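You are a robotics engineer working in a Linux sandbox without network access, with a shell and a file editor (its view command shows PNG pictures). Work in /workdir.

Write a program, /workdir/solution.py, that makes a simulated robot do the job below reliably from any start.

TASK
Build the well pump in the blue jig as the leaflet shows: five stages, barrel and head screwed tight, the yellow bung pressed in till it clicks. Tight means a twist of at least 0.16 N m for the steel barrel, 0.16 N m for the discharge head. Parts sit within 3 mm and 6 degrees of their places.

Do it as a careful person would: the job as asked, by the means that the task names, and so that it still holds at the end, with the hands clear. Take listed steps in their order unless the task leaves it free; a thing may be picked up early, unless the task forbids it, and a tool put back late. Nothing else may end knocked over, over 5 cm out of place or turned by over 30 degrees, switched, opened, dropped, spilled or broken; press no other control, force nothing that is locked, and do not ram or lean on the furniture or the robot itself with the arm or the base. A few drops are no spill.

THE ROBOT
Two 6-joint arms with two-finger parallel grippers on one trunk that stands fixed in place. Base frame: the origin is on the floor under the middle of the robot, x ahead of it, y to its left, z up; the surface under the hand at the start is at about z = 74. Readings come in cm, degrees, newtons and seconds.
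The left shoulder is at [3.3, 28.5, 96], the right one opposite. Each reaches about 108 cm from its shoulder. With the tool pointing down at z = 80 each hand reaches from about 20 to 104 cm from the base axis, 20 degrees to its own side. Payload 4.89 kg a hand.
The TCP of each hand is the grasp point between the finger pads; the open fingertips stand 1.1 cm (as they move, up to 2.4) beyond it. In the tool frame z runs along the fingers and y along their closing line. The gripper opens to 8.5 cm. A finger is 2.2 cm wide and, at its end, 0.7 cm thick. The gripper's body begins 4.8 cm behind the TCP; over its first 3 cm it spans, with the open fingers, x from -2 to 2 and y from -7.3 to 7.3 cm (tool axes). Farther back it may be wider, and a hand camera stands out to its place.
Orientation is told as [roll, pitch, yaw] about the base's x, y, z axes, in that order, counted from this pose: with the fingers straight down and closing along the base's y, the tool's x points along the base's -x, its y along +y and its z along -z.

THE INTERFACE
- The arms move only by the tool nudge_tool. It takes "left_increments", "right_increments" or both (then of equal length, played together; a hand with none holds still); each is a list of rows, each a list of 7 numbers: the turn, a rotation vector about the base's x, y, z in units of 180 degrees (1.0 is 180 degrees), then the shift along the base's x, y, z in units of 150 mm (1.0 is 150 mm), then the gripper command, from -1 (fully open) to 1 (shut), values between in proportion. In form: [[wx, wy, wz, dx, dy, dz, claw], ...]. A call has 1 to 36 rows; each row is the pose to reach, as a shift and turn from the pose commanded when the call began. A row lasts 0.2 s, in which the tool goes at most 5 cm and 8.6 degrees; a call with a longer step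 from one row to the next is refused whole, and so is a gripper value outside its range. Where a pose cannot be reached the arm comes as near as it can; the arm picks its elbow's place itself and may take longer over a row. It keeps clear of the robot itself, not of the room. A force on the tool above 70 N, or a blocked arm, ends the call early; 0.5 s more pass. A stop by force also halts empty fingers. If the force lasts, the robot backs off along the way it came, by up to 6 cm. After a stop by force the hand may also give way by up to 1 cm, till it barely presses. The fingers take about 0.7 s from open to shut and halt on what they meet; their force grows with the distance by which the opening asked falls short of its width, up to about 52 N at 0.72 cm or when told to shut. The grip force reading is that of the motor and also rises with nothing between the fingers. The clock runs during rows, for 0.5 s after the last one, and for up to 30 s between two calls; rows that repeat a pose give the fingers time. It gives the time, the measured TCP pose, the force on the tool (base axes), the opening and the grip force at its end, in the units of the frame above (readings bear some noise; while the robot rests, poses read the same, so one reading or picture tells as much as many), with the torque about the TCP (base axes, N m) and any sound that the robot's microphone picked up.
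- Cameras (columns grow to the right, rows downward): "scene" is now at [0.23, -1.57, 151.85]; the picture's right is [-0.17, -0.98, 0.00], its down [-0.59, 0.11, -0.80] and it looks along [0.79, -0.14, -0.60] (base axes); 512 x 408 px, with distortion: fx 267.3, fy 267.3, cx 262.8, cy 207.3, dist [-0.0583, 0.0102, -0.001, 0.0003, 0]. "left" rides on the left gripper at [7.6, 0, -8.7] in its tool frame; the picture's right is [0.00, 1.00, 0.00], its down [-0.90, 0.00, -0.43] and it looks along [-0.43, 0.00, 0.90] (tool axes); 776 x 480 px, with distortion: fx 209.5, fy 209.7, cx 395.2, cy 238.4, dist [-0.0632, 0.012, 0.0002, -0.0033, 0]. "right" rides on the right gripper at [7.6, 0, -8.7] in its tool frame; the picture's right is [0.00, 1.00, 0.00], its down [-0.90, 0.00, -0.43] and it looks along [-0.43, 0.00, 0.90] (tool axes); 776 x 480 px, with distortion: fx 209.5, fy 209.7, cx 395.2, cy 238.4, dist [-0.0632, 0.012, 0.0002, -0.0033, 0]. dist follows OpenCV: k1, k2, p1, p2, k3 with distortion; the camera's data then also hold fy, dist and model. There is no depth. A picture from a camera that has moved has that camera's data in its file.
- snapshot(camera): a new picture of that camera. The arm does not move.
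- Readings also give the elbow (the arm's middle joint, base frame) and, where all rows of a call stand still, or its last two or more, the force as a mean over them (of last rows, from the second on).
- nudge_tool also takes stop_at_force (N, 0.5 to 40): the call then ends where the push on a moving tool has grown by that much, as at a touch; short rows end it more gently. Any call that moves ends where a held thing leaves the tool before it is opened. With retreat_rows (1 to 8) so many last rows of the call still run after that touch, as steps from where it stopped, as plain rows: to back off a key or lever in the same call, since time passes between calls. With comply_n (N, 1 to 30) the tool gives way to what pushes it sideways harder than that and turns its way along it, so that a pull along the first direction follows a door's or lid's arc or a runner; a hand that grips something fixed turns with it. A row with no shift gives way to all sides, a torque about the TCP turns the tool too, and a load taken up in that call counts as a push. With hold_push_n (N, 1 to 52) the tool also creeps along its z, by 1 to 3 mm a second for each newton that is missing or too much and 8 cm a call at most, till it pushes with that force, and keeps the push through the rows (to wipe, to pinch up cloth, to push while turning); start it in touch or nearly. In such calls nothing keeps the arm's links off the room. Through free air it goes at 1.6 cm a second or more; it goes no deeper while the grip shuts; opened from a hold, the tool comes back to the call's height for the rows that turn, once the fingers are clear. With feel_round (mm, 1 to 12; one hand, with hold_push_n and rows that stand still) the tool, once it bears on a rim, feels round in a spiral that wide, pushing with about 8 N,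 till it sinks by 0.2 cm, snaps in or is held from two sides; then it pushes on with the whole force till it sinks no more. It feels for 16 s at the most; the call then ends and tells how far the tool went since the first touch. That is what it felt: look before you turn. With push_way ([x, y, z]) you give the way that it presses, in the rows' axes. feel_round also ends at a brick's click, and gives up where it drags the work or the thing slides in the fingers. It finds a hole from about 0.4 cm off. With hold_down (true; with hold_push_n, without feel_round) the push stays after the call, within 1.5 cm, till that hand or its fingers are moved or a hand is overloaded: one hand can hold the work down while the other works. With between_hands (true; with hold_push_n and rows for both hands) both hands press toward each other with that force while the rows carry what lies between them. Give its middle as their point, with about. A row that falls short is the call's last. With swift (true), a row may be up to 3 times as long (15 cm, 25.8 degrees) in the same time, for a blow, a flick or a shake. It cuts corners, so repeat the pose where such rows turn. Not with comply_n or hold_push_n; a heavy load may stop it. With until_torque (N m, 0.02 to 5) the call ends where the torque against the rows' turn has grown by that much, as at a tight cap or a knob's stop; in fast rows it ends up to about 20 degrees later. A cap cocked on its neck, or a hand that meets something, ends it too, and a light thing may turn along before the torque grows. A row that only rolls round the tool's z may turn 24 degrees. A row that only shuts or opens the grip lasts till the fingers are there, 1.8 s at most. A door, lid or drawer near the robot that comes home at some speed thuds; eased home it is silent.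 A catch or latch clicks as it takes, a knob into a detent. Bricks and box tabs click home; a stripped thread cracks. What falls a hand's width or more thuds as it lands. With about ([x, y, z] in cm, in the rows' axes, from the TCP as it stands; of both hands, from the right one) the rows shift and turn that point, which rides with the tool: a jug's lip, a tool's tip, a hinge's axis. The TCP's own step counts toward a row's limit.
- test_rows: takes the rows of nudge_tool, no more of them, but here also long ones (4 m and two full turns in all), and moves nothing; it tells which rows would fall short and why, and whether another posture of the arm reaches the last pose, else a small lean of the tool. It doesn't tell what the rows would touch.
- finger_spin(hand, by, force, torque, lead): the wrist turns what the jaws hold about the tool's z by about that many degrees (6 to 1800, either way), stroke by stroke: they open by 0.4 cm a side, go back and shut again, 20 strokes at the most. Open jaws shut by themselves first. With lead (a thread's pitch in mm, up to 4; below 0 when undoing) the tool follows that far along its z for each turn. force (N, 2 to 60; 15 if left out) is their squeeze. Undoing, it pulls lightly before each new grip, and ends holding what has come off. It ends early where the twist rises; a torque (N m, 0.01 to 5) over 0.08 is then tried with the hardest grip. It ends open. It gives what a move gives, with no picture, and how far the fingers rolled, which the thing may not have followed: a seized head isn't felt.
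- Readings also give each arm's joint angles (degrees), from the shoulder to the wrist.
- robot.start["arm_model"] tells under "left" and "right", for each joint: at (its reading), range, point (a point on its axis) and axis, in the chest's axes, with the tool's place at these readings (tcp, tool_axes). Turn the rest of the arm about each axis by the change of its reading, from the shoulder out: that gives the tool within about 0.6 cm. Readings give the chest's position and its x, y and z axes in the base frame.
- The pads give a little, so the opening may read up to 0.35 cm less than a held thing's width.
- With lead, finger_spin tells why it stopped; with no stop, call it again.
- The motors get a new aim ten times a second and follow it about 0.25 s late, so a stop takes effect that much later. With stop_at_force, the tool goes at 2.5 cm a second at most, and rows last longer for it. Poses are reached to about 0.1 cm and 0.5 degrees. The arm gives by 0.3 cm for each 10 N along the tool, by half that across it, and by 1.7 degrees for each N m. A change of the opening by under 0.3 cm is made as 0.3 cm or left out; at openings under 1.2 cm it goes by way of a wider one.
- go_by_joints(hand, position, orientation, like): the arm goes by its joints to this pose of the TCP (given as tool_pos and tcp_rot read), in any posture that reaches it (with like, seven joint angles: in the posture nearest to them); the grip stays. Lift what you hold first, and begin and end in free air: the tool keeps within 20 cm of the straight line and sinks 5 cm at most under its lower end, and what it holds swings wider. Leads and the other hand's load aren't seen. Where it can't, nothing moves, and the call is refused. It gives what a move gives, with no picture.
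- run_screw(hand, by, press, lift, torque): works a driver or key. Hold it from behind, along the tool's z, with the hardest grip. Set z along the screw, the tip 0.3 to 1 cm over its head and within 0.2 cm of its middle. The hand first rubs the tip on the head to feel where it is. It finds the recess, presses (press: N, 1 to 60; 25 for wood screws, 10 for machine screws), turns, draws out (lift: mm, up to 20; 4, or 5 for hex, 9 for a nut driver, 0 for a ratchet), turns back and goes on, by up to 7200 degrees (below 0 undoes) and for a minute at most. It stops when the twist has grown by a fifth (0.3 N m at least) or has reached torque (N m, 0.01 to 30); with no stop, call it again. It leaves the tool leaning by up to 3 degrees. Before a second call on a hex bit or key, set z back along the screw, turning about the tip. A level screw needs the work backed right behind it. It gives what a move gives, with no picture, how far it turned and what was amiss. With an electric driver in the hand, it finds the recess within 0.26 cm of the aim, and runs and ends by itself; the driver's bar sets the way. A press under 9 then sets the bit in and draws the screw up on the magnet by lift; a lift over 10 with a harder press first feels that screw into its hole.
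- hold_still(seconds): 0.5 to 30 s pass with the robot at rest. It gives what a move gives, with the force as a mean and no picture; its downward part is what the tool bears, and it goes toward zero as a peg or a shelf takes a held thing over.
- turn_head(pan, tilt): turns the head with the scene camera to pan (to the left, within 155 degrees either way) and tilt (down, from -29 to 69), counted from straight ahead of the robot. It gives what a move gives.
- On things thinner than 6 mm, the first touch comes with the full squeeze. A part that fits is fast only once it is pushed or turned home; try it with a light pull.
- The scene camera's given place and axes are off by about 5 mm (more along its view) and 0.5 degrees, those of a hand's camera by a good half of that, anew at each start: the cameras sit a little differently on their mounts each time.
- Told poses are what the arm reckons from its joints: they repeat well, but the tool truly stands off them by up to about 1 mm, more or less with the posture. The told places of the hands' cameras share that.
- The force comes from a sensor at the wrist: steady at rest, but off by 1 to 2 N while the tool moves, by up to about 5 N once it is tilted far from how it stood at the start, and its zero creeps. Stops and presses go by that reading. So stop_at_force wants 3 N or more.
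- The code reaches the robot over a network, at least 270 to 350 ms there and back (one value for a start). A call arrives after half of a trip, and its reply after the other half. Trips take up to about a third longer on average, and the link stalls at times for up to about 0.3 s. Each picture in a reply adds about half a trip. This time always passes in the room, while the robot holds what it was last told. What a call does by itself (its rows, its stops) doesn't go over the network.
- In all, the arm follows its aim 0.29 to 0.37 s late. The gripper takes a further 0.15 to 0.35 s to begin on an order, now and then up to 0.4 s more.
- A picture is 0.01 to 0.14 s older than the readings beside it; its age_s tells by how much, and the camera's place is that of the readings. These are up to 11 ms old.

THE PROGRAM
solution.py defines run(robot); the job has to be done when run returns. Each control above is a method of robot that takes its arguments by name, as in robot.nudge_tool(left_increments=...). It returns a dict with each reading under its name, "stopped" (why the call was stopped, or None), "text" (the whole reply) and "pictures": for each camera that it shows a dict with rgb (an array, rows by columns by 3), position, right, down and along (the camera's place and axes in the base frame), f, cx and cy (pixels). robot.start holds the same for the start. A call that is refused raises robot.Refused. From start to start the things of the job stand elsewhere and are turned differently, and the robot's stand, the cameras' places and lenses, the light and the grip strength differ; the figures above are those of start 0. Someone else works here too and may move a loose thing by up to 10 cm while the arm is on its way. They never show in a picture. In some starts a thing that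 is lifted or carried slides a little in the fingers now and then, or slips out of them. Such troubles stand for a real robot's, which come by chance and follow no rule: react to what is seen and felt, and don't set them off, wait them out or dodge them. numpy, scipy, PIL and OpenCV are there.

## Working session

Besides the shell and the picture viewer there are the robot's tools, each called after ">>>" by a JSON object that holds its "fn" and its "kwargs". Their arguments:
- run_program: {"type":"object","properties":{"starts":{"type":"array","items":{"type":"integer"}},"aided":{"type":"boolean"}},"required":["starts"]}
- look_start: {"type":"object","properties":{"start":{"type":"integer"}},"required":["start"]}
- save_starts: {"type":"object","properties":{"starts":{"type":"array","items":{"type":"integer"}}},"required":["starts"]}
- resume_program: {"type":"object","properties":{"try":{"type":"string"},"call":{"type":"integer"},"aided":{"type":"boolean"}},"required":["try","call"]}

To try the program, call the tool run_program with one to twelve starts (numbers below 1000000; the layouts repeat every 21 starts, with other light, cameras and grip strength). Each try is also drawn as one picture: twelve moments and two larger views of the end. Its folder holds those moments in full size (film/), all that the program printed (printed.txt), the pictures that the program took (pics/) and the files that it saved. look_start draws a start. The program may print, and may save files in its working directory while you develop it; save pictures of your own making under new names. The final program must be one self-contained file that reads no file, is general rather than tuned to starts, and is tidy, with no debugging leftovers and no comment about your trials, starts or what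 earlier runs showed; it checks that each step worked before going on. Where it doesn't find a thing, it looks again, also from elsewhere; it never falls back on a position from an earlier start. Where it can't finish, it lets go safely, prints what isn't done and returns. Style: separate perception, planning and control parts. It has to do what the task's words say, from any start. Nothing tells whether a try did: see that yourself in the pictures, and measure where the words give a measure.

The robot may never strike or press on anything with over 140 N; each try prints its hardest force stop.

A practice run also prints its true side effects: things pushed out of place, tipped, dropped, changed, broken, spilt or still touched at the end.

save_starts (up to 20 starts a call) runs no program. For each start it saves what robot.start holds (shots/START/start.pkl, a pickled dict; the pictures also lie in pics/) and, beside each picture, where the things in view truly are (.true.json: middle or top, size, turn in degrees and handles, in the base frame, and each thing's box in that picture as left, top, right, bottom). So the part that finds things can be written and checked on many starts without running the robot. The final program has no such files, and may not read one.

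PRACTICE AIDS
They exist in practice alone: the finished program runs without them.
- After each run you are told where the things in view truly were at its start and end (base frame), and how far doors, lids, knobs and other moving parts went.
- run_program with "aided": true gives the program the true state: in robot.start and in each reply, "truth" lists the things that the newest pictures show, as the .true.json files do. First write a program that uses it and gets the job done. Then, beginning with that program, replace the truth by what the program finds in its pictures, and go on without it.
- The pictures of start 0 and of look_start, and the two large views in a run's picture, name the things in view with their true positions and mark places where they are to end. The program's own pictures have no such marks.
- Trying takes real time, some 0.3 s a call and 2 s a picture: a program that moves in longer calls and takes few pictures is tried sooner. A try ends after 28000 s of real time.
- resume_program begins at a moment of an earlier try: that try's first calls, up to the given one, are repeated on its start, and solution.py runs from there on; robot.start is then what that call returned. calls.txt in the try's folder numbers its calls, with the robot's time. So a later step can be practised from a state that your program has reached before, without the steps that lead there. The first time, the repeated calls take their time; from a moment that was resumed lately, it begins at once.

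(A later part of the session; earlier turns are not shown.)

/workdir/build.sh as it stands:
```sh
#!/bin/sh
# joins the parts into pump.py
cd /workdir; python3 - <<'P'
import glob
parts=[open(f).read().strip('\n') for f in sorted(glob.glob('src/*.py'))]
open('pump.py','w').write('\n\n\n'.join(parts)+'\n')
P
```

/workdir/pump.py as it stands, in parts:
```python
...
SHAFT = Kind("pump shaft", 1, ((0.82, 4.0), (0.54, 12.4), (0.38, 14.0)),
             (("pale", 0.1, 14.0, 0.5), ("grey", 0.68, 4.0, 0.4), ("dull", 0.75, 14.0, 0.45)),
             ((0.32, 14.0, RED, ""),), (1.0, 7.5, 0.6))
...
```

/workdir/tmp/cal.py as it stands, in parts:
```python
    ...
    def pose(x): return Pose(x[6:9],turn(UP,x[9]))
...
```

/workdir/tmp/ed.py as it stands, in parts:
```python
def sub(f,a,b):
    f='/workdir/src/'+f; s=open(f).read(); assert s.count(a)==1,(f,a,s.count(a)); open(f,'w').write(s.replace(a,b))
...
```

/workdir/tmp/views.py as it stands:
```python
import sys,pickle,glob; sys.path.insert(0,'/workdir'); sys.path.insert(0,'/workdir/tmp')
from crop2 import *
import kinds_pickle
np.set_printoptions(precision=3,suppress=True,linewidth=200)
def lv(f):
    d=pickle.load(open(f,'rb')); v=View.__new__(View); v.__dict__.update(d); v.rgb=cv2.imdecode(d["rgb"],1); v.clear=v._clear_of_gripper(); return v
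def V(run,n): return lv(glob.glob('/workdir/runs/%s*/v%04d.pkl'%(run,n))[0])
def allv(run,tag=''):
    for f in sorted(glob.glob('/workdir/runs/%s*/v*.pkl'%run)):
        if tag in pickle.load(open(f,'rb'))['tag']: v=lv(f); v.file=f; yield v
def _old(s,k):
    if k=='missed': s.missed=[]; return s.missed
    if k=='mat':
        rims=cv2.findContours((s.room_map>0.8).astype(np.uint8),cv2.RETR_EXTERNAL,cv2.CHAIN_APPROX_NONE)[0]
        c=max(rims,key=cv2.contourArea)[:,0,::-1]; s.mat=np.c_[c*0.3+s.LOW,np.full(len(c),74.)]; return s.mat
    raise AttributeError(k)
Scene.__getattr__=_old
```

```bash
cd /workdir && cat src/c3_fit.py src/c3b_shadow.py
```

```text
def outline_of(edges, eye):
    """The circles of a part that can be seen from the eye, which is given in the part's axes."""
    circles = []
    for radius, height, colour, side in edges:
        if side == "flanks":
            circles.append(Outline.flanks(radius, height, colour, eye))
            continue
        circle = Outline.circle(radius, height, colour, int(24 + 12 * radius))
        facing = circle.facing(eye)
        shown = {"": np.isfinite(facing), "far": facing < -0.03, "near": facing > 0.03, "end": facing > 0.55 * facing.max()}
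        if side == "end":
            circle.out = np.tile(UP if height else -UP, (len(facing), 1))
        circles.append(circle.only(shown[side]))
    return Outline.join(circles)


def fit_circles(edges, views, pose, freedom, reach=0.0):
    """Lays a part's circles on the edges in the views.

    freedom: how far the pose may be off, along and about its own x, y and z; reach: how far to search first.
    Returns the pose and the share of the outline that lies on edges.
    """
    def moved(x):
        return pose @ Pose(x[:3], from_turn_vector(x[3:6]))

    def residuals(x):
        at = moved(x)
        return np.concatenate([np.sum((view.project(at.apply(outline.points)) - pixels) * normals, 1)
                               + x[6] * np.sign(outline.colour.sum(1)) for view, outline, pixels, normals in seen])

    sigma = np.r_[np.maximum(freedom, 1e-3), 0.3]
    middle = np.r_[np.zeros(6), EDGE_BLOOM]
    x = middle
    for width in (2.0, 1.5, 1.5):
        seen, visible = [], 0
        for view in views:
            at = moved(x)
            outline = outline_of(edges, at.inverse().apply(view.camera.pos))
            pixels_per_cm = view.focal[0] / np.linalg.norm(at.pos - view.camera.pos)
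            shift = best_shift(view, outline, at, reach * pixels_per_cm) if reach and width > 1.5 else 0.0
            good, pixels, normals = find_edges(view, outline, at, width, shift)
            seen.append((view, outline.only(good), pixels, normals))
            visible += view.sees(view.project(at.apply(outline.points))).sum()
        if sum(len(pixels) for _, _, pixels, _ in seen) < 8:
            return pose, 0.0
        x = robust_solve(residuals, x, sigma, middle)
    return moved(x), float(np.sum(np.abs(residuals(x)) < 0.7) / max(visible, 20))


def polygon_yaw(views, pose, corners, radii, height):
    """The turn about the pose's z to a corner of a bright polygon whose corners reach through the radii."""
    angles = np.arange(0, 360, 3.0)
    spots = pose.apply(np.array([heading(angles) * radius + UP * height for radius in radii]))
    level = sum(view.read(view.rgb, view.project(spots))[..., 0].mean(0) for view in views)
    return math.degrees(np.angle(np.mean(level * np.exp(1j * corners * np.radians(angles))))) / corners


def square_foot_yaw(views, pose):
    """The turn about the pose's z to the sides of the housing's square foot."""
    foot = Outline.polygon(rectangle(FOOT_HALF, FOOT_HALF, FOOT_HEIGHT), RED, 24, 0.1)
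    foot = foot.only(np.linalg.norm(foot.points[:, :2], axis=1) > 3.05)
    yaws = np.arange(-45, 45, 0.5)
    scores = np.zeros(len(yaws))
    for view in views:
        for k, yaw in enumerate(yaws):
            at = pose @ Pose(np.zeros(3), turn(UP, yaw))
            eye = at.inverse().apply(view.camera.pos)
            passing = foot.points + (eye - foot.points) * (HOUSING.height - FOOT_HEIGHT) / (eye[2] - FOOT_HEIGHT)
            pixels, normals = foot.drawn(view, at)
            shown = (np.linalg.norm(passing[:, :2], axis=1) > 2.9) & view.sees(pixels)
            scores[k] += np.sum(np.tanh(edge_strength(view, foot, pixels, normals) / 80) * shown)
    return float(yaws[np.argmax(ndimage.gaussian_filter1d(scores, 2, mode="wrap"))])


def calibrate(views, jig):
    """How a camera sits on its mount and where the jig is, from views of the jig from several sides."""
    plate = Outline.polygon(rectangle(*JIG_PLATE, 0.0), BLUE, 16)
    pocket = Outline.polygon(rectangle(JIG_POCKET, JIG_POCKET, JIG_WALL), -BLUE, 10)
    middle = np.r_[np.zeros(6), jig.pos[:2], BENCH + JIG_FLOOR, 0.0, EDGE_BLOOM]
    sigma = np.r_[[0.3] * 6, 3.0, 3.0, 0.1, 5.0, 0.5]

    def placed(x):
        for view in views:
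            view.set_mount(x[:6])
        return Pose(x[6:9], turn(UP, x[9]))

    def residuals(x):
        at = placed(x)
        return np.concatenate([np.sum((view.project(at.apply(outline.points)) - pixels) * normals, 1)
                               + x[10] * outline.colour[:, 2] for view, outline, pixels, normals in seen])

    x = middle
    for reach, width in ((18, 2.0), (4, 2.0), (0, 1.5), (0, 1.5)):
        seen, at = [], placed(x)
        for view in views:
            eye = at.inverse().apply(view.camera.pos)
            wall_pixels = -pocket.facing(eye) * JIG_WALL * view.focal[0] / np.linalg.norm(eye)
            outline = Outline.join([plate, pocket.only(wall_pixels > 1.5)])
            good, pixels, normals = find_edges(view, outline, at, width, best_shift(view, outline, at, reach))
            seen.append((view, outline.only(good), pixels, normals))
        x = robust_solve(residuals, robust_solve(residuals, x, sigma, middle), sigma, middle)
    if np.sum(np.abs(residuals(x)) < 0.7) < 30 * len(views):
        raise Trouble("the jig's edges were not found")
    return x[:6], placed(x)


def keyed(kind, views, pose):
    """The pose, turned so that its x meets a side of the part's square or octagon, or a corner of its hexagon."""
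    if kind is HOUSING:
        return pose.spun(square_foot_yaw(views, pose))
    if kind is IMPELLER:
        return pose.spun(wrap(polygon_yaw(views, pose, 6, (0.52, 0.56, 0.6), kind.height) + 30, 60))
    if kind is HEAD:
        radii = HEAD_HALF * np.array([1.01, 1.035, 1.06])
        return pose.spun(wrap(polygon_yaw(views, pose, 8, radii, kind.height) + 22.5, 45))
    return pose


def fit_part(kind, views, pose, freedom, reach):
    """The pose in which an upright part's circles lie best on edges, and the share of them that does."""
    return fit_circles(kind.edges, [view.whole() for view in views] if kind is SHAFT else views, pose, freedom, reach)


def fit_lying(kind, views, pose, reach):
    """The same for a tube that lies on the bench."""
    edges = [(kind.radius, 0.0, RED, "end"), (kind.radius, kind.height, RED, "end"),
             (kind.radius, kind.height, RED - GREEN, "flanks")]
    for search in (reach, reach / 2, 0.0, 0.0):
        pose, support = fit_circles(edges, views, pose, [0, 1, 1, 8, 0, 0], search)
    return pose, support


def measure(kind, views, pose, freedom, reach):
    """The pose of a part that is thought to be at this one, or None if the views do not show it."""
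    pose, support = fit_part(kind, views, pose, freedom, reach)
    return pose if support > 0.3 else None


def measure_held(kind, view, pose):
    """The same for a part in the fingers; None also if it has clearly sunk, tipped or shifted in them."""
    level, support = fit_part(kind, [view], pose, [0.5, 0.5, 0, 0, 0, 0], 0.4)
    free, free_support = fit_part(kind, [view], pose, [0.5, 0.5, 0.5, 8, 8, 0], 0.8)
    change = pose.inverse() @ free
    if free_support > max(support + 0.15, 0.5) and (change.pos[2] < -0.35 or change.tilt > 4.5):
        return None
    if kind is SHAFT and (support < 0.7 or change.pos[2] < -0.42):  # only its small top tells how low it hangs
        return None
    return level if (support > 0.3 or free_support > 0.45) and np.linalg.norm(level.pos - pose.pos) < 0.4 else None


def shows_colour(kind, views, pose):
    """Whether the top of a part in this pose has the colour that it should."""
    name, radius, height, least = kind.cues[0]
    ring = pose.apply(heading(np.arange(0, 360, 10.0)) * radius + UP * height)
    return np.mean([view.read(colour_classes(view)[name], view.project(ring)) for view in views]) > 0.35 * least


def measure_on_axis(kind, views, seat, top):
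    """The pose of a part that is at its seat in the pump or has stuck above it, no higher than top; or None."""
    rises = np.arange(0.0, max(top - seat.pos[2], 0.0) + 0.8, 0.8)
    fits = [fit_part(kind, views, seat.shifted(UP * rise), [0.3, 0.3, 0.6, 4, 4, 0], 0.5) for rise in rises]
    fits = [(support, pose) for pose, support in fits
            if support > 0.45 and pose.tilt < 10.0 and pose.pos[2] > seat.pos[2] - 1.1
            and np.linalg.norm((pose.pos - seat.pos)[:2]) < 0.8 and shows_colour(kind, views, pose)]
    return max(fits, key=lambda fit: fit[0])[1] if fits else None


def vane_contrast(view, pose):
    """How strongly the brightness ripples round the top of a diffuser; its underside is smooth."""
    rings = np.array([heading(np.arange(0, 360, 3.0)) * radius + UP * 1.75 for radius in np.arange(1.3, 2.15, 0.1)])
    levels = np.log(8 + view.read(view.rgb, view.project(pose.apply(rings)))[..., 0])
    return np.abs(np.fft.rfft(levels))[:, [7, 9, 15, 17]].mean() / levels.shape[1]


def shows_top(kind, views, pose):
    """Whether a part that lies flat, in about this pose, has its top up."""
    pose, support = fit_part(kind, views, pose, [1, 1, 0, 0, 0, 0], 0.7)
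    if kind is DIFFUSER:
        return np.median([vane_contrast(view, pose) for view in views]) > 0.012
    return support > 0.53


def sits_at(pose, seat):
    """Whether a measured pose agrees with the seat, as far as the cameras can tell."""
    if pose is None:
        return False
    off = pose.pos - seat.pos
    return np.linalg.norm(off[:2]) < 0.45 and off[2] < 0.6 and pose.tilt < 6.5
def silhouette(kind, drawn, size):
    """A mask of the part, from 0 to 255; drawn(points) gives the pixels of points in the part's axes."""
    def fill(pixels, value):
        cv2.fillConvexPoly(mask, cv2.convexHull((pixels * 16).astype(np.int32)), value, cv2.LINE_AA, 4)

    mask = np.zeros(size, np.uint8)
    for pixels in drawn(kind.rims):
        fill(pixels, 255)
    if kind.bore:
        ends = drawn(kind.rims[0] * [kind.bore / kind.radius, kind.bore / kind.radius, 1]).astype(np.float32)
        area, hole = cv2.intersectConvexConvex(*map(cv2.convexHull, np.split(ends, 2)))
        if area > 1:
            fill(hole[:, 0], 0)
    return mask


class Silhouettes:
    """Finds a part that lies in any way, by what a map's views show of its colours besides the known things."""

    def __init__(self, kind, bench, scene):
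        self.kind, self.bench, self.views = kind, bench, bench.views
        self.evidence = [self._evidence(view, scene) for view in self.views]
        self.supports = scene.obstacles(with_walls=False)

    def _evidence(self, view, scene):
        """Up to 1 where a pixel may show the part, below 0 where it shows mat or jig, 0 where it cannot tell."""
        def beside(things, solids=()):
            return view.past([t.pose.apply(rims * [1.06, 1.06, 1]) for t in things for rims in t.kind.rims] + [*solids]).clear

        classes, jig, known = colour_classes(view), scene.jig.pose, scene.things + scene.pump
        plate = [jig.apply(np.vstack([rectangle(*np.add(JIG_PLATE, 0.15), z) for z in (0.0, JIG_FLOOR)]))]
        bolts = [jig.apply(corner + block((-0.7, -0.7, 0), (0.7, 0.7, 0.5)))
                 for corner in rectangle(*np.subtract(JIG_PLATE, 1.0), JIG_FLOOR)]
        own = sum(classes[name] * beside([t for t in known if name in t.kind.colours], plate if name == "blue" else bolts)
                  for name in self.kind.colours)
        ground = np.maximum(classes["bench"], classes["blue"] * (1 - beside([], plate)) * ("blue" not in self.kind.colours))
        against = 0.2 if self.kind is BAND else 0.7 - 0.65 * classes["shade"] * (self.kind in MIRRORING)
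        return (np.minimum(own, 1 - ground) - against * ground * beside(known)) * scene.mat_in(view)

    def layer(self, height):
        """The evidence on the map's grid at that height over the bench, from the views that look down on it."""
        cells = self.bench.cells + UP * height
        weights = np.array([ramp(unit(view.camera.pos - cells)[..., 2], 0.5, 0.85) * view.sees(view.project(cells))
                            for view in self.views])
        seen = np.array([view.read(evidence, view.project(cells)) for view, evidence in zip(self.views, self.evidence)])
        return (np.sum(seen * weights, 0) / np.maximum(weights.sum(0), 1.0)).astype(np.float32)

    def guesses(self, tilts, rise=0.0):
        """Poses with these tilts, that high over the bench, in which the part's plan covers much evidence, best first."""
        kind, bench, found = self.kind, self.bench, []
        half = math.ceil((math.hypot(kind.radius, kind.height / 2) + 0.8) / bench.CELL)
        for tilt in tilts:
            layer = None
            for azimuth in np.arange(0, 360, 6.0 if kind.is_long else 30.0) if tilt % 180 else [0.0]:
                pose = kind.resting(turn(UP, azimuth) @ turn([0, 1, 0], tilt), np.zeros(3)).shifted(UP * rise)
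                if layer is None:
                    layer = self.layer(pose.apply(UP * kind.height / 2)[2] - BENCH + (0.7 if kind is BAND else 0.0))
                plan = silhouette(kind, lambda p: pose.apply(p)[..., 1::-1] / bench.CELL + half, (2 * half + 1,) * 2)
                around = cv2.dilate(plan, np.ones((5, 5), np.uint8)) - plan
                score = cv2.filter2D(layer, -1, plan / 255) - 0.5 * cv2.filter2D(np.maximum(layer, 0), -1, around / 255)
                found += [(value, pose.shifted(bench.cells[cell] * LEVEL)) for cell, value in bench.peaks(score, 4.0, 0.0)[:3]]
        return [pose for _, pose in sorted(found, key=lambda guess: -guess[0])]

    def places(self, count=4):
        """The likeliest places of the part, well apart."""
        places = []
        for pose in self.guesses(self.kind.rests):
            middle = pose.apply(UP * self.kind.height / 2)
            places += [middle] * all(np.linalg.norm(middle - other) > 10.0 for other in places)
        return places[:count]

    def overlap(self, pose):
        """How much evidence the part covers in this pose, less what sticks out round it, and its area; in cm2."""
        kind, total, area = self.kind, 0.0, 0.0
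        for view, evidence in zip(self.views, self.evidence):
            scale = view.focal[0] / np.linalg.norm(pose.apply(UP * kind.height / 2) - view.camera.pos)
            rims = view.project(pose.apply(kind.rims))
            margin = math.ceil(0.35 * scale)
            low = np.maximum(rims.min((0, 1)).astype(int) - margin - 1, 0)
            high = np.maximum(rims.max((0, 1)).astype(int) + margin + 2, 0)
            window = evidence[low[1]:high[1], low[0]:high[0]]
            if window.size:
                mask = silhouette(kind, lambda p: view.project(pose.apply(p)) - low, window.shape)
                around = cv2.dilate(mask, np.ones((2 * margin + 1,) * 2, np.uint8)) - mask
                total += (np.vdot(mask, window) - np.vdot(around, np.maximum(window, 0))) / (255 * scale ** 2)
                area += np.sum(mask * np.where(window == 0, 0.4, 1.0)) / (255 * scale ** 2)
        return total, area

    def score(self, pose):
        """The share of the part's silhouette in this pose that the views bear out."""
        cover, area = self.overlap(pose)
        return cover / max(area, 1.0)

    def support_near(self, place):
        """How high over the bench the things reach on which a part at that place could rest."""
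        near = np.linalg.norm((self.supports - place)[:, :2], axis=1) < max(self.kind.radius, self.kind.height / 2) + 0.3
        return self.supports[near, 2].max(initial=BENCH) - BENCH

    def may_be_propped(self, pose):
        return self.support_near(pose.apply(UP * self.kind.height / 2)) > 0.0

    def leaning_guesses(self):
        """The likeliest poses in which the part leans on something; the map's plan tells little about a long one's."""
        if not self.kind.is_long:
            return list(filter(self.may_be_propped, self.guesses([25, 155])[:8]))
        return sorted(filter(self.may_be_propped, self.guesses([25, 45, 65])), key=lambda pose: -self.overlap(pose)[0])[:8]

    def climb(self, pose, steps, propped):
        """Improves a pose by single moves; only a propped part may tilt and rise. Returns (merit, pose)."""
        def rated(rot, place, rise):
            return self.overlap(kind.resting(rot, place).shifted(UP * rise))[0], rot, place, rise

        kind, ways = self.kind, np.vstack([np.eye(3), -np.eye(3)])
        best = rated(pose.rot, pose.apply(UP * kind.height / 2), max(pose.apply(kind.rims)[..., 2].min() - BENCH, 0.0))
        for step in steps:
            angle = math.degrees(step / max(kind.radius, kind.height / 2))
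            own = ways @ turn(UP, azimuth_of(best[1][:, 2])).T
            moves = [(np.eye(3), way * step) for way in own if propped or abs(way[2]) < 0.5]
            moves += [(turn(way, angle), np.zeros(3)) for way in own if propped or abs(way[2]) > 0.5]
            for _ in range(5):
                before = best
                for spin, shift in moves:
                    _, rot, place, rise = best
                    if -1e-6 < rise + shift[2] < max(self.support_near(place + shift), rise) + 1e-6:
                        best = max(best, rated(spin @ rot, place + shift, rise + shift[2]), key=lambda guess: guess[0])
                if best is before:
                    break
        return best[0], kind.resting(best[1], best[2]).shifted(UP * best[3])

    def best_fit(self, starts, propped):
        guesses = sorted((self.climb(pose, [0.5], propped) for pose in starts), key=lambda guess: -guess[0])
        return max((self.climb(pose, [0.25, 0.12, 0.06], propped) for _, pose in guesses[:4]), key=lambda guess: guess[0])

    def find(self):
        """The part in the pose that fits best, lying by itself or else propped on something; or None.

        The bush counts as on its side: its silhouette is much the same when it stands, but then its edges show it.
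        """
        kind = self.kind
        starts = [pose for tilt in ([90] if kind is BUSH else kind.rests) for pose in self.guesses([tilt])[:6]]
        if not starts:
            return None
        merit, pose = self.best_fit(starts, False)
        starts = [*filter(self.may_be_propped, [pose, *self.guesses(kind.rests, 1.8)[:4]]), *self.leaning_guesses()]
        if starts:
            propped = self.best_fit(starts, True)
            pose = propped[1] if propped[0] > 1.05 * merit else pose
        return Thing(kind, pose, self.score(pose), kind in REVERSIBLE, tumbled=True)
```

```bash
cd /workdir && python3 - <<'E'
import sys
sys.path.insert(0,'tmp')
from ed import *
sub('c3_fit.py',"""            if support > 0.45 and pose.tilt < 10.0 and pose.pos[2] > seat.pos[2] - 1.1
""","""            if support > (0.7 if kind is SHAFT else 0.45) and pose.tilt < 10.0 and pose.pos[2] > seat.pos[2] - 1.1
""")
E
./build.sh; python3 tmp/lint.py pump.py; cat tmp/t62.py | head -50; nproc; ls runs | tail -30
```

```text
unused local half_width slab
unused local section slab
unused local bulk rests
undefined self top
unused local name genexpr
unused local at residuals
unused local at residuals
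unused local name shows_colour
unused local ring shows_colour
unused local cells layer
unused local foot _walls
unused local slope _walls
unused local place review
unused local kind choice_of
unused local used_up foreseen
unused local without obstacles
unused local near at
unused local pose column
unused local kins shut_in
unused local last shut_in
unused local robot __init__
unused []
long lines 0 lines 2423
import sys,time; sys.path.insert(0,'/workdir/tmp')
from views import *
for d in sorted(glob.glob('runs/021_*')+glob.glob('runs/019_*')+glob.glob('runs/023_*'))[int(sys.argv[1])::2]:
    try: n,b=pickle.load(open(d+'/state_b0.pkl','rb'))
    except Exception as e: continue
    vs=[lv(f) for f in sorted(glob.glob(d+'/v*.pkl')) if int(f[-8:-4])<=n]
    views=[]
    for h in ('left','right'):
        mine=[v for v in vs if v.hand==h][:6]
        for v in mine: v.set_mount(b.cell.arms[h].mount)
        views+=mine
    t0=time.time(); s=Scene(views,b.cell.jig_seen['left']); old=b.cell.scene.things
    diff=[t.kind.name for t in s.things if min((np.linalg.norm(t.middle-o.middle) for o in old if o.kind is t.kind),default=9)>0.5]
    sh=[t for t in s.things if t.kind is SHAFT]
    print(d[5:],'%.0fs'%(time.time()-t0),len(s.things),len(old),'missing',[k.name for k in LOOSE_KINDS if s.missing(k)],'diff',diff,'shaft',[(round(t.score,2),t.pose.pos[2]) for t in sh],'least',min((round(t.score,2),t.kind.name) for t in s.things),flush=True)
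2
031_start133
031_start134
031_start135
031_start52
031_start54
032_start126
033_start126
033_start147
033_start148
033_start149
033_start150
033_start151
033_start152
033_start153
033_start154
033_start155
033_start156
033_start157
034_start147
034_start148
034_start149
034_start150
034_start151
034_start152
034_start153
034_start154
034_start155
034_start156
034_start157
034_start158
```

```bash
cd /workdir && (time python3 tmp/t62.py 0 > tmp/o0.txt 2>&1 &  python3 tmp/t62.py 1 > tmp/o1.txt 2>&1; wait); cat tmp/o0.txt tmp/o1.txt
```

```text
019_start1 28s 21 20 missing [] diff ['steel barrel'] shaft [(0.81, np.float64(74.39999968894286))] least (0.6, 'bronze bush')
019_start24 28s 21 21 missing [] diff [] shaft [(0.76, np.float64(74.39999963493229))] least (0.47, 'diffuser')
019_start7 29s 21 19 missing [] diff ['diffuser', 'diffuser', 'steel barrel'] shaft [(1.0, np.float64(74.3999996057828))] least (0.44, 'diffuser')
021_start63 28s 21 21 missing [] diff [] shaft [(1.0, np.float64(74.39999963680489))] least (0.51, 'diffuser')
021_start65 27s 21 21 missing [] diff [] shaft [(0.65, np.float64(74.3999995429929))] least (0.52, 'diffuser')
021_start67 28s 21 21 missing [] diff [] shaft [(0.87, np.float64(74.39999969372802))] least (0.51, 'bronze bush')
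021_start69 28s 21 21 missing [] diff [] shaft [(0.81, np.float64(74.39999921296383))] least (0.68, 'bronze bush')
021_start71 28s 21 21 missing [] diff [] shaft [(0.71, np.float64(74.39999965668903))] least (0.41, 'diffuser')
023_start105 28s 21 21 missing [] diff [] shaft [(1.0, np.float64(74.39999994182341))] least (0.52, 'impeller')
023_start107 23s 21 21 missing [] diff [] shaft [(0.76, np.float64(74.3999997607784))] least (0.64, 'diffuser')
023_start109 25s 21 21 missing [] diff [] shaft [(0.92, np.float64(74.39999995155294))] least (0.59, 'diffuser')
023_start111 24s 21 21 missing [] diff [] shaft [(0.81, np.float64(74.39999945961092))] least (0.57, 'steel barrel')
023_start113 22s 21 21 missing [] diff [] shaft [(0.65, np.float64(74.39999954744886))] least (0.52, 'diffuser')
019_start4 29s 21 21 missing [] diff [] shaft [(0.76, np.float64(74.39999986250339))] least (0.58, 'diffuser')
021_start64 27s 21 21 missing [] diff [] shaft [(0.6, np.float64(74.40000001054382))] least (0.57, 'bronze bush')
021_start66 28s 21 21 missing [] diff [] shaft [(0.5, np.float64(74.3999998007769))] least (0.46, 'bronze bush')
021_start68 27s 21 21 missing [] diff [] shaft [(0.97, np.float64(74.39999950416176))] least (0.56, 'bronze bush')
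021_start70 25s 21 21 missing [] diff ['steel barrel'] shaft [(0.71, np.float64(74.39999944161438))] least (0.41, 'bronze bush')
021_start72 28s 21 21 missing [] diff [] shaft [(1.0, np.float64(74.39999942346815))] least (0.56, 'bronze bush')
023_start106 27s 21 21 missing [] diff [] shaft [(0.81, np.float64(74.39999987727663))] least (0.59, 'bronze bush')
023_start108 28s 21 21 missing [] diff [] shaft [(0.71, np.float64(74.39999957481392))] least (0.37, 'bronze bush')
023_start110 27s 21 21 missing [] diff [] shaft [(0.76, np.float64(74.39999965502871))] least (0.42, 'steel barrel')
023_start112 23s 21 21 missing [] diff [] shaft [(0.81, np.float64(74.39999949199962))] least (0.58, 'bronze bush')
023_start114 23s 21 21 missing [] diff [] shaft [(0.87, np.float64(74.39999974368712))] least (0.33, 'bronze bush')
real	5m48.630s
user	5m46.012s
sys	0m1.301s
```

```bash
cd /workdir && cp pump.py solution.py && cp pump.py tmp/pump_035.py && python3 -c "import solution; print('ok')"
```

```text
ok
```

>>> {"fn": "run_program", "kwargs": {"starts": [136,137,138,139,140,141,142,143,144,145,146,168]}}

```text
start 136: the program ran to its end; ended at 2080 s after 1058 calls; force stops 1, the hardest at 70 N; side effects: none; picture: runs/035_start136/film.png
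truly, at the start (base frame, cm): suction housing middle [82.4, 22.9, 76.6], turned -31.0 degrees; strainer band middle [80.3, -4.4, 75.0], turned 62.0 degrees; pump shaft middle [94.5, 30.0, 81.4], turned -90.0 degrees; stage impeller middle [91.4, -5.3, 74.8], turned -1.0 degrees; stage diffuser middle [74.1, 10.7, 75.0], turned -48.0 degrees; stage impeller middle [80.2, 43.8, 74.8], turned 167.0 degrees; stage diffuser middle [69.4, -2.6, 75.0], turned -83.0 degrees; stage impeller middle [70.0, 19.0, 74.8], turned 178.0 degrees; stage diffuser middle [95.8, -16.0, 75.0], turned -98.0 degrees; stage impeller middle [105.0, 31.6, 74.8], turned 11.0 degrees; stage diffuser middle [83.7, -31.4, 75.0], turned -20.0 degrees; stage impeller middle [84.5, 31.5, 74.8], turned -80.0 degrees; stage diffuser middle [69.3, -27.9, 75.0], turned -49.0 degrees; bronze bush middle [90.9, 14.1, 74.7], turned -74.0 degrees; valve seat middle [94.0, 41.2, 75.0], turned 95.0 degrees; valve poppet middle [74.5, 33.3, 74.9], turned 102.0 degrees
truly, at the end (base frame, cm): suction housing middle [86.0, 5.0, 77.6], turned -1.0 degrees; strainer band middle [86.0, 5.0, 77.6], turned 89.0 degrees; valve poppet middle [86.0, 5.0, 90.6], turned 81.0 degrees; valve spring middle [86.0, 5.0, 91.0], turned -44.0 degrees; steel barrel middle [86.0, 5.0, 84.8], turned 120.0 degrees; discharge head middle [86.0, 5.0, 92.0], turned 48.0 degrees; transit bung middle [86.0, 5.0, 94.5], turned -106.0 degrees
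The impeller is not in its place.
The steel barrel does not meet its thread.
The steel barrel is tightened with 0.71 N m after 3.01 turns.
The discharge head is tightened with 0.61 N m after 3.00 turns.
The pump is built.

start 137: the program ran to its end; ended at 1976 s after 1013 calls; force stops 0; side effects: none; picture: runs/035_start137/film.png
truly, at the start (base frame, cm): suction housing middle [78.1, 16.5, 76.6], turned 163.0 degrees; strainer band middle [73.4, -43.3, 75.0], turned 0.0 degrees; pump shaft middle [94.5, 25.0, 81.4], turned -90.0 degrees; stage impeller middle [95.3, -11.4, 74.8], turned 101.0 degrees; stage diffuser middle [95.4, 2.1, 75.0], turned -123.0 degrees; stage impeller middle [67.9, 15.2, 74.8], turned -161.0 degrees; stage diffuser middle [75.1, 3.4, 75.0], turned 178.0 degrees; stage impeller middle [66.7, 28.4, 74.8], turned 104.0 degrees; stage diffuser middle [68.5, -8.0, 75.0], turned 65.0 degrees; stage impeller middle [83.9, 24.5, 74.8], turned -102.0 degrees; stage diffuser middle [82.8, -13.1, 75.0], turned 70.0 degrees; stage impeller middle [74.5, 32.8, 74.8], turned -70.0 degrees; stage diffuser middle [78.0, -22.4, 75.0], turned 47.0 degrees; bronze bush middle [75.5, 26.1, 74.7], turned 117.0 degrees; valve seat middle [66.8, 0.9, 75.0], turned -113.0 degrees; valve poppet middle [103.3, 32.4, 74.9], turned 176.0 degrees
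truly, at the end (base frame, cm): suction housing middle [86.0, 0.0, 77.6], turned 179.0 degrees; strainer band middle [86.0, 0.0, 77.6], turned 31.0 degrees; stage diffuser middle [85.9, 0.0, 84.3], turned 169.0 degrees; stage diffuser middle [85.9, 0.0, 82.7], turned -172.0 degrees; stage diffuser middle [86.0, 0.0, 81.0], turned 64.0 degrees; stage diffuser middle [85.9, 0.0, 86.0], turned 77.0 degrees; stage diffuser middle [85.9, 0.0, 87.7], turned 82.0 degrees; valve seat middle [86.0, 0.0, 89.5], turned -106.0 degrees; valve poppet middle [85.9, 0.0, 90.6], turned 154.0 degrees; valve spring middle [85.9, 0.1, 91.0], turned -102.0 degrees; steel barrel middle [86.0, 0.0, 84.8], turned -125.0 degrees; discharge head middle [86.0, 0.0, 92.0], turned 90.0 degrees; transit bung middle [86.0, 0.0, 94.5], turned 52.0 degrees
The steel barrel is tightened with 0.89 N m after 3.01 turns.
The discharge head is tightened with 0.70 N m after 3.01 turns.
The pump is built.

start 138: the program ran to its end; ended at 1868 s after 1015 calls; force stops 1, the hardest at 70 N; side effects: none; picture: runs/035_start138/film.png
truly, at the start (base frame, cm): suction housing middle [73.5, 17.3, 76.6], turned -86.0 degrees; strainer band middle [76.8, 5.4, 75.0], turned -39.0 degrees; pump shaft middle [94.5, 35.0, 81.4], turned -90.0 degrees; stage impeller middle [70.7, 27.3, 74.8], turned 111.0 degrees; stage diffuser middle [87.3, -2.5, 75.0], turned -117.0 degrees; stage impeller middle [98.0, 5.1, 74.8], turned 175.0 degrees; stage diffuser middle [66.6, 7.3, 75.0], turned 53.0 degrees; stage impeller middle [79.1, 39.2, 74.8], turned -88.0 degrees; stage diffuser middle [75.5, -30.8, 75.0], turned -155.0 degrees; stage impeller middle [92.2, 45.7, 74.8],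 turned -125.0 degrees; stage diffuser middle [84.9, -31.5, 75.0], turned 169.0 degrees; stage impeller middle [101.7, 48.9, 74.8], turned -125.0 degrees; stage diffuser middle [76.7, -19.3, 75.0], turned 32.0 degrees; bronze bush middle [94.7, 24.3, 74.7], turned -95.0 degrees; valve seat middle [87.3, 27.6, 75.0], turned -58.0 degrees; valve poppet middle [79.3, 48.3, 74.9], turned 27.0 degrees
truly, at the end (base frame, cm): suction housing middle [86.0, 10.0, 77.6], turned -91.0 degrees; strainer band middle [86.1, 10.0, 77.6], turned -23.0 degrees; stage diffuser middle [86.0, 10.0, 87.7], turned -115.0 degrees; stage diffuser middle [86.0, 10.0, 81.0], turned 60.0 degrees; stage diffuser middle [86.0, 10.0, 82.7], turned -135.0 degrees; stage diffuser middle [86.0, 10.0, 86.0], turned -169.0 degrees; stage diffuser middle [86.0, 10.0, 84.3], turned 45.0 degrees; valve seat middle [86.0, 10.0, 89.5], turned -81.0 degrees; valve poppet middle [86.0, 10.0, 90.6], turned -3.0 degrees; valve spring middle [86.1, 10.0, 91.0], turned 132.0 degrees; steel barrel middle [86.0, 10.0, 84.8], turned -105.0 degrees; discharge head middle [86.0, 10.0, 92.0], turned 6.0 degrees; transit bung middle [86.0, 10.0, 94.5], turned 54.0 degrees
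The steel barrel is tightened with 0.78 N m after 2.96 turns.
The discharge head is tightened with 0.73 N m after 3.00 turns.
The pump is built.

start 139: the program ran to its end; ended at 2091 s after 1106 calls; force stops 0; side effects: none; picture: runs/035_start139/film.png
truly, at the start (base frame, cm): suction housing middle [68.3, 9.3, 76.6], turned -20.0 degrees; strainer band middle [66.8, -14.2, 75.0], turned 102.0 degrees; pump shaft middle [94.5, 25.0, 81.4], turned -90.0 degrees; stage impeller middle [77.5, 8.3, 74.8], turned 67.0 degrees; stage diffuser middle [70.1, -44.4, 75.0], turned -27.0 degrees; stage impeller middle [87.5, 40.3, 74.8], turned 94.0 degrees; stage diffuser middle [69.1, -28.7, 75.0], turned 6.0 degrees; stage impeller middle [99.3, 7.1, 74.8], turned 146.0 degrees; stage diffuser middle [95.1, -19.5, 75.0], turned 26.0 degrees; stage impeller middle [91.5, 17.9, 74.8], turned 111.0 degrees; stage diffuser middle [93.5, -34.7, 75.0], turned -118.0 degrees; stage impeller middle [75.7, 43.0, 74.8], turned 93.0 degrees; stage diffuser middle [81.4, -37.3, 75.0], turned 66.0 degrees; bronze bush middle [97.3, 34.4, 74.7], turned -150.0 degrees; valve seat middle [99.4, -1.0, 75.0], turned -86.0 degrees; valve poppet middle [84.5, 12.2, 74.9], turned 103.0 degrees
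truly, at the end (base frame, cm): suction housing middle [86.0, 0.0, 77.6], turned -1.0 degrees; strainer band middle [86.0, -0.1, 77.6], turned 103.0 degrees; stage diffuser middle [86.0, 0.0, 81.0], turned 2.0 degrees; stage diffuser middle [86.0, 0.0, 82.7], turned 20.0 degrees; stage diffuser middle [85.9, 0.0, 87.7], turned 40.0 degrees; stage diffuser middle [85.9, 0.0, 86.0], turned -95.0 degrees; stage diffuser middle [85.9, 0.0, 84.3], turned 89.0 degrees; valve seat middle [86.0, 0.0, 89.5], turned -82.0 degrees; valve poppet middle [85.9, 0.0, 90.6], turned 96.0 degrees; valve spring middle [85.8, 0.0, 91.0], turned -25.0 degrees; steel barrel middle [86.0, 0.0, 84.8], turned -113.0 degrees; discharge head middle [86.0, 0.0, 92.0], turned -90.0 degrees; transit bung middle [86.0, 0.0, 94.5], turned 51.0 degrees
Taking a part anew: the steel barrel has slid in the fingers.
The steel barrel is tightened with 0.82 N m after 3.01 turns.
Looking for a part: the discharge head has slipped out of the fingers.
Looking for a part: the discharge head has slipped out of the fingers.
The discharge head is tightened with 0.60 N m after 3.01 turns.
The pump is built.

start 140: the program ran to its end; ended at 1854 s after 970 calls; force stops 0; side effects: none; picture: runs/035_start140/film.png
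truly, at the start (base frame, cm): suction housing middle [74.8, 30.3, 76.6], turned -126.0 degrees; strainer band middle [72.3, 19.5, 75.0], turned -46.0 degrees; pump shaft middle [94.5, 35.0, 81.4], turned -90.0 degrees; stage impeller middle [90.2, 46.3, 74.8], turned -142.0 degrees; stage diffuser middle [102.0, -27.3, 75.0], turned 177.0 degrees; stage impeller middle [83.4, 20.2, 74.8], turned 118.0 degrees; stage diffuser middle [94.1, 16.8, 75.0], turned -94.0 degrees; stage impeller middle [78.9, 41.4, 74.8], turned 153.0 degrees; stage diffuser middle [69.7, 6.6, 75.0], turned -166.0 degrees; stage impeller middle [66.4, 39.7, 74.8], turned 126.0 degrees; stage diffuser middle [73.4, -30.7, 75.0], turned 34.0 degrees; stage impeller middle [94.9, 62.8, 74.8], turned 134.0 degrees; stage diffuser middle [85.4, -34.1, 75.0], turned -44.0 degrees; bronze bush middle [81.8, 27.1, 74.7], turned 76.0 degrees; valve seat middle [73.6, -3.1, 75.0], turned 103.0 degrees; valve poppet middle [100.5, 45.9, 74.9], turned -114.0 degrees
truly, at the end (base frame, cm): suction housing middle [86.0, 10.0, 77.6], turned 179.0 degrees; strainer band middle [86.1, 9.9, 77.6], turned -51.0 degrees; stage diffuser middle [86.0, 10.0, 86.0], turned -161.0 degrees; stage diffuser middle [86.0, 9.9, 87.7], turned -68.0 degrees; stage diffuser middle [86.0, 10.0, 82.7], turned -161.0 degrees; stage diffuser middle [86.0, 10.0, 81.0], turned 56.0 degrees; stage diffuser middle [86.0, 10.0, 84.3], turned -20.0 degrees; valve seat middle [85.9, 9.9, 89.5], turned 94.0 degrees; valve poppet middle [85.9, 9.9, 90.6], turned -152.0 degrees; valve spring middle [85.8, 10.0, 91.0], turned -67.0 degrees; steel barrel middle [86.0, 10.0, 84.8], turned -110.0 degrees; discharge head middle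 [86.0, 10.0, 92.0], turned 141.0 degrees; transit bung middle [86.0, 10.0, 94.5], turned -136.0 degrees
The steel barrel is tightened with 0.95 N m after 2.99 turns.
The discharge head is tightened with 0.62 N m after 3.01 turns.
The pump is built.

start 141: the program ran to its end; ended at 2063 s after 1036 calls; force stops 0; side effects: none; picture: runs/035_start141/film.png
truly, at the start (base frame, cm): suction housing middle [71.8, -6.4, 76.6], turned 79.0 degrees; strainer band middle [98.7, 1.0, 75.0], turned -109.0 degrees; pump shaft middle [94.5, 20.0, 81.4], turned -90.0 degrees; stage impeller middle [71.5, 1.7, 74.8], turned 83.0 degrees; stage diffuser middle [83.9, 9.1, 75.0], turned 55.0 degrees; stage impeller middle [69.5, 12.9, 74.8], turned 114.0 degrees; stage diffuser middle [77.9, -20.8, 75.0], turned 151.0 degrees; stage impeller middle [80.3, 24.4, 74.8], turned 132.0 degrees; stage diffuser middle [93.3, -45.1, 75.0], turned 154.0 degrees; stage impeller middle [93.0, 36.4, 74.8], turned -47.0 degrees; stage diffuser middle [68.7, -26.6, 75.0], turned 88.0 degrees; stage impeller middle [95.1, 45.4, 74.8], turned -1.0 degrees; stage diffuser middle [66.4, -15.8, 75.0], turned -96.0 degrees; bronze bush middle [63.3, 33.8, 74.7], turned 89.0 degrees; valve seat middle [102.2, 32.1, 75.0], turned 119.0 degrees; valve poppet middle [90.7, 28.2, 74.9], turned -118.0 degrees
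truly, at the end (base frame, cm): suction housing middle [86.0, -5.0, 77.6], turned 89.0 degrees; strainer band middle [86.1, -5.1, 77.6], turned -117.0 degrees; valve seat middle [86.0, -5.0, 89.5], turned 93.0 degrees; valve poppet middle [86.0, -5.0, 90.6], turned -142.0 degrees; valve spring middle [86.0, -5.0, 91.0], turned -53.0 degrees; steel barrel middle [86.0, -5.0, 84.8], turned 115.0 degrees; discharge head middle [86.0, -5.0, 92.0], turned 89.0 degrees; transit bung middle [86.0, -5.0, 94.5], turned -25.0 degrees
The steel barrel does not meet its thread.
The steel barrel is tightened with 0.76 N m after 3.01 turns.
The discharge head is tightened with 0.51 N m after 3.00 turns.
The pump is built.

start 142: the program ran to its end; ended at 2003 s after 1029 calls; force stops 0; side effects: none; picture: runs/035_start142/film.png
truly, at the start (base frame, cm): suction housing middle [103.5, 26.4, 76.6], turned 8.0 degrees; strainer band middle [73.1, -3.0, 75.0], turned 170.0 degrees; pump shaft middle [94.5, 25.0, 81.4], turned -90.0 degrees; stage impeller middle [86.9, 13.4, 74.8], turned 88.0 degrees; stage diffuser middle [86.1, -13.2, 75.0], turned 122.0 degrees; stage impeller middle [78.0, 50.2, 74.8], turned 161.0 degrees; stage diffuser middle [80.7, -24.4, 75.0], turned 69.0 degrees; stage impeller middle [79.8, 20.4, 74.8], turned 67.0 degrees; stage diffuser middle [69.4, -20.2, 75.0], turned 61.0 degrees; stage impeller middle [96.0, 37.3, 74.8], turned -87.0 degrees; stage diffuser middle [68.8, -30.2, 75.0], turned -159.0 degrees; stage impeller middle [70.4, 6.4, 74.8], turned -166.0 degrees; stage diffuser middle [83.3, -41.5, 75.0], turned 139.0 degrees; bronze bush middle [69.3, 13.6, 74.7], turned -68.0 degrees; valve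 seat middle [95.2, 12.9, 75.0], turned 77.0 degrees; valve poppet middle [96.5, -2.7, 74.9], turned 71.0 degrees
truly, at the end (base frame, cm): suction housing middle [86.0, 0.0, 77.6], turned -1.0 degrees; strainer band middle [86.0, 0.0, 77.6], turned 166.0 degrees; stage diffuser middle [86.0, 0.0, 86.0], turned 127.0 degrees; stage diffuser middle [86.0, 0.0, 84.3], turned 82.0 degrees; stage diffuser middle [86.0, 0.0, 82.7], turned 69.0 degrees; stage diffuser middle [86.0, 0.0, 81.0], turned -144.0 degrees; stage diffuser middle [86.0, 0.0, 87.7], turned -170.0 degrees; valve seat middle [86.0, 0.0, 89.5], turned 66.0 degrees; valve poppet middle [85.9, 0.0, 90.6], turned 66.0 degrees; valve spring middle [85.9, 0.0, 91.0], turned 93.0 degrees; steel barrel middle [86.0, 0.0, 84.8], turned -142.0 degrees; discharge head middle [86.0, 0.0, 92.0], turned 0.0 degrees; transit bung middle [86.0, 0.0, 94.5], turned -51.0 degrees
Looking for a part: the impeller has slipped out of the fingers.
Looking for a part: the steel barrel has slipped out of the fingers.
The steel barrel is tightened with 0.66 N m after 3.02 turns.
The discharge head is tightened with 0.69 N m after 3.00 turns.
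The pump is built.

start 143: the program ran to its end; ended at 1853 s after 939 calls; force stops 0; side effects: none; picture: runs/035_start143/film.png
truly, at the start (base frame, cm): suction housing middle [71.2, 36.7, 76.6], turned 102.0 degrees; strainer band middle [65.6, -11.4, 75.0], turned -167.0 degrees; pump shaft middle [94.5, 30.0, 81.4], turned -90.0 degrees; stage impeller middle [100.3, -2.5, 74.8], turned 135.0 degrees; stage diffuser middle [67.3, 10.5, 75.0], turned -27.0 degrees; stage impeller middle [94.0, 43.5, 74.8], turned -112.0 degrees; stage diffuser middle [99.2, 8.4, 75.0], turned 19.0 degrees; stage impeller middle [86.1, 32.4, 74.8], turned -159.0 degrees; stage diffuser middle [77.8, -12.6, 75.0], turned 96.0 degrees; stage impeller middle [70.3, 23.8, 74.8], turned -109.0 degrees; stage diffuser middle [86.8, -24.2, 75.0], turned 98.0 degrees; stage impeller middle [74.8, 49.8, 74.8], turned 146.0 degrees; stage diffuser middle [80.5, -47.5, 75.0], turned -10.0 degrees; bronze bush middle [103.0, 31.8, 74.7], turned 152.0 degrees; valve seat middle [102.5, 39.4, 75.0], turned 83.0 degrees; valve poppet middle [81.5, 23.2, 74.9], turned -107.0 degrees
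truly, at the end (base frame, cm): suction housing middle [86.0, 5.0, 77.6], turned 89.0 degrees; strainer band middle [86.0, 5.0, 77.6], turned -165.0 degrees; valve poppet middle [86.0, 5.0, 90.6], turned -119.0 degrees; valve spring middle [86.1, 5.0, 91.0], turned 39.0 degrees; steel barrel middle [86.0, 5.0, 84.8], turned -111.0 degrees; discharge head middle [86.0, 5.0, 92.0], turned 51.0 degrees; transit bung middle [86.0, 5.0, 94.5], turned -158.0 degrees
The steel barrel is tightened with 0.64 N m after 3.01 turns.
The discharge head is tightened with 0.51 N m after 3.00 turns.
The pump is built.

start 144: the program ran to its end; ended at 2022 s after 1079 calls; force stops 0; side effects: none; picture: runs/035_start144/film.png
truly, at the start (base frame, cm): suction housing middle [66.7, -3.6, 76.6], turned -165.0 degrees; strainer band middle [78.0, -12.6, 75.0], turned -61.0 degrees; pump shaft middle [94.5, 30.0, 81.4], turned -90.0 degrees; stage impeller middle [102.3, 40.7, 74.8], turned -119.0 degrees; stage diffuser middle [74.1, 11.2, 75.0], turned -163.0 degrees; stage impeller middle [73.0, 28.9, 74.8], turned 125.0 degrees; stage diffuser middle [74.7, -37.4, 75.0], turned 128.0 degrees; stage impeller middle [85.7, 33.3, 74.8], turned -145.0 degrees; stage diffuser middle [86.6, -20.8, 75.0], turned -87.0 degrees; stage impeller middle [86.3, 43.9, 74.8], turned -15.0 degrees; stage diffuser middle [98.4, -31.6, 75.0], turned 14.0 degrees; stage impeller middle [101.1, 30.7, 74.8], turned 0.0 degrees; stage diffuser middle [72.9, -23.0, 75.0], turned -110.0 degrees; bronze bush middle [101.7, 17.4, 74.7], turned -145.0 degrees; valve seat middle [92.5, 19.8, 75.0], turned 18.0 degrees; valve poppet middle [83.0, 26.4, 74.9], turned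 86.0 degrees
truly, at the end (base frame, cm): suction housing middle [86.0, 5.0, 77.6], turned 179.0 degrees; strainer band middle [86.0, 5.0, 77.6], turned -54.0 degrees; valve poppet middle [86.0, 5.1, 90.6], turned 70.0 degrees; valve spring middle [85.9, 5.1, 91.0], turned -46.0 degrees; steel barrel middle [86.0, 5.0, 84.8], turned -35.0 degrees; discharge head middle [86.0, 5.0, 92.0], turned 138.0 degrees; transit bung middle [86.0, 5.0, 94.5], turned -146.0 degrees
The steel barrel is tightened with 0.54 N m after 2.99 turns.
Taking a part anew: the discharge head has slid in the fingers.
Taking a part anew: the discharge head has slid in the fingers.
The discharge head is tightened with 0.56 N m after 3.01 turns.
The pump is built.

start 145: the program ran to its end; ended at 1946 s after 982 calls; force stops 0; side effects: none; picture: runs/035_start145/film.png
truly, at the start (base frame, cm): suction housing middle [83.7, -18.0, 76.6], turned -81.0 degrees; strainer band middle [66.7, 17.1, 75.0], turned -84.0 degrees; pump shaft middle [94.5, 25.0, 81.4], turned -90.0 degrees; stage impeller middle [94.0, 15.7, 74.8], turned -106.0 degrees; stage diffuser middle [86.9, -41.6, 75.0], turned 107.0 degrees; stage impeller middle [75.5, 14.3, 74.8], turned 57.0 degrees; stage diffuser middle [97.4, -7.5, 75.0], turned 8.0 degrees; stage impeller middle [76.1, 24.6, 74.8], turned -39.0 degrees; stage diffuser middle [73.0, -2.4, 75.0], turned 29.0 degrees; stage impeller middle [95.0, 33.5, 74.8], turned -136.0 degrees; stage diffuser middle [78.9, -32.9, 75.0], turned 171.0 degrees; stage impeller middle [88.7, 43.8, 74.8], turned 95.0 degrees; stage diffuser middle [89.2, -27.6, 75.0], turned -79.0 degrees; bronze bush middle [86.0, 16.7, 74.7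], turned -127.0 degrees; valve seat middle [103.9, 33.5, 75.0], turned -106.0 degrees; valve poppet middle [80.5, 34.7, 74.9], turned -136.0 degrees
truly, at the end (base frame, cm): suction housing middle [86.0, 0.0, 77.6], turned -91.0 degrees; strainer band middle [86.0, 0.0, 77.6], turned -92.0 degrees; valve poppet middle [86.0, 0.1, 90.6], turned -160.0 degrees; valve spring middle [86.0, 0.2, 91.0], turned -108.0 degrees; steel barrel middle [86.0, 0.0, 84.8], turned -114.0 degrees; discharge head middle [86.0, 0.0, 92.0], turned 45.0 degrees; transit bung middle [86.0, 0.0, 94.5], turned 162.0 degrees
Looking for a part: the diffuser has slipped out of the fingers.
The steel barrel is tightened with 0.63 N m after 3.01 turns.
The discharge head is tightened with 0.79 N m after 3.00 turns.
The pump is built.

start 146: the program ran to its end; ended at 1794 s after 946 calls; force stops 0; side effects: none; picture: runs/035_start146/film.png
truly, at the start (base frame, cm): suction housing middle [83.9, 23.8, 76.6], turned -96.0 degrees; strainer band middle [81.6, -7.7, 75.0], turned 128.0 degrees; pump shaft middle [94.5, 30.0, 81.4], turned -90.0 degrees; stage impeller middle [95.4, 39.6, 74.8], turned 91.0 degrees; stage diffuser middle [80.7, -23.7, 75.0], turned -75.0 degrees; stage impeller middle [72.9, 23.3, 74.8], turned -9.0 degrees; stage diffuser middle [90.0, -18.9, 75.0], turned -95.0 degrees; stage impeller middle [70.1, 49.9, 74.8], turned 7.0 degrees; stage diffuser middle [74.7, -33.6, 75.0], turned -59.0 degrees; stage impeller middle [75.8, 32.4, 74.8], turned -24.0 degrees; stage diffuser middle [69.6, -14.4, 75.0], turned -136.0 degrees; stage impeller middle [75.6, 41.1, 74.8], turned 101.0 degrees; stage diffuser middle [85.8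, -35.7, 75.0], turned 127.0 degrees; bronze bush middle [76.4, 50.4, 74.7], turned -79.0 degrees; valve seat middle [71.9, -3.0, 75.0], turned 166.0 degrees; valve poppet middle [83.0, 40.4, 74.9], turned 170.0 degrees
truly, at the end (base frame, cm): suction housing middle [86.0, 5.0, 77.6], turned -91.0 degrees; strainer band middle [86.0, 5.1, 77.6], turned 134.0 degrees; valve poppet middle [86.0, 5.1, 90.6], turned 143.0 degrees; valve spring middle [85.9, 5.2, 91.0], turned -26.0 degrees; steel barrel middle [86.0, 5.0, 84.8], turned -109.0 degrees; discharge head middle [86.0, 5.0, 92.0], turned -88.0 degrees; transit bung middle [86.0, 5.0, 94.5], turned -155.0 degrees
The steel barrel is tightened with 0.87 N m after 3.00 turns.
The discharge head is tightened with 0.68 N m after 3.01 turns.
The pump is built.

start 168: the program ran to its end; ended at 1843 s after 930 calls; force stops 0; side effects: none; picture: runs/035_start168/film.png
truly, at the start (base frame, cm): suction housing middle [81.4, 21.5, 76.6], turned -124.0 degrees; strainer band middle [81.3, -25.9, 75.0], turned 156.0 degrees; pump shaft middle [94.5, 20.0, 81.4], turned -90.0 degrees; stage impeller middle [103.3, 24.1, 74.8], turned 178.0 degrees; stage diffuser middle [71.8, -13.0, 75.0], turned 26.0 degrees; stage impeller middle [87.4, 44.8, 74.8], turned -8.0 degrees; stage diffuser middle [66.6, -34.1, 75.0], turned -56.0 degrees; stage impeller middle [82.4, 33.4, 74.8], turned -172.0 degrees; stage diffuser middle [68.3, -46.2, 75.0], turned -163.0 degrees; stage impeller middle [91.2, -15.6, 74.8], turned 88.0 degrees; stage diffuser middle [68.8, -22.2, 75.0], turned -116.0 degrees; stage impeller middle [104.3, 34.8, 74.8], turned -39.0 degrees; stage diffuser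 middle [79.0, -36.2, 75.0], turned -157.0 degrees; bronze bush middle [74.6, 11.4, 74.7], turned 11.0 degrees; valve seat middle [74.5, 2.5, 75.0], turned -2.0 degrees; valve poppet middle [72.8, 32.6, 74.9], turned -143.0 degrees
truly, at the end (base frame, cm): suction housing middle [86.0, -5.0, 77.6], turned -91.0 degrees; strainer band middle [86.0, -5.0, 77.6], turned 167.0 degrees; stage diffuser middle [86.0, -5.0, 86.0], turned 24.0 degrees; stage diffuser middle [86.0, -5.0, 81.0], turned -42.0 degrees; stage diffuser middle [86.0, -5.0, 82.7], turned -134.0 degrees; stage diffuser middle [86.0, -5.0, 84.3], turned -111.0 degrees; stage diffuser middle [85.9, -5.0, 87.7], turned -140.0 degrees; valve seat middle [85.9, -5.0, 89.5], turned -6.0 degrees; valve poppet middle [85.9, -4.9, 90.6], turned -168.0 degrees; valve spring middle [85.8, -4.9, 91.0], turned -65.0 degrees; steel barrel middle [86.0, -5.0, 84.8], turned -116.0 degrees; discharge head middle [86.0, -5.0, 92.0], turned 87.0 degrees; transit bung middle [86.0, -5.0, 94.5], turned -6.0 degrees
The steel barrel is tightened with 0.57 N m after 3.00 turns.
The discharge head is tightened with 0.68 N m after 3.01 turns.
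The pump is built.
```

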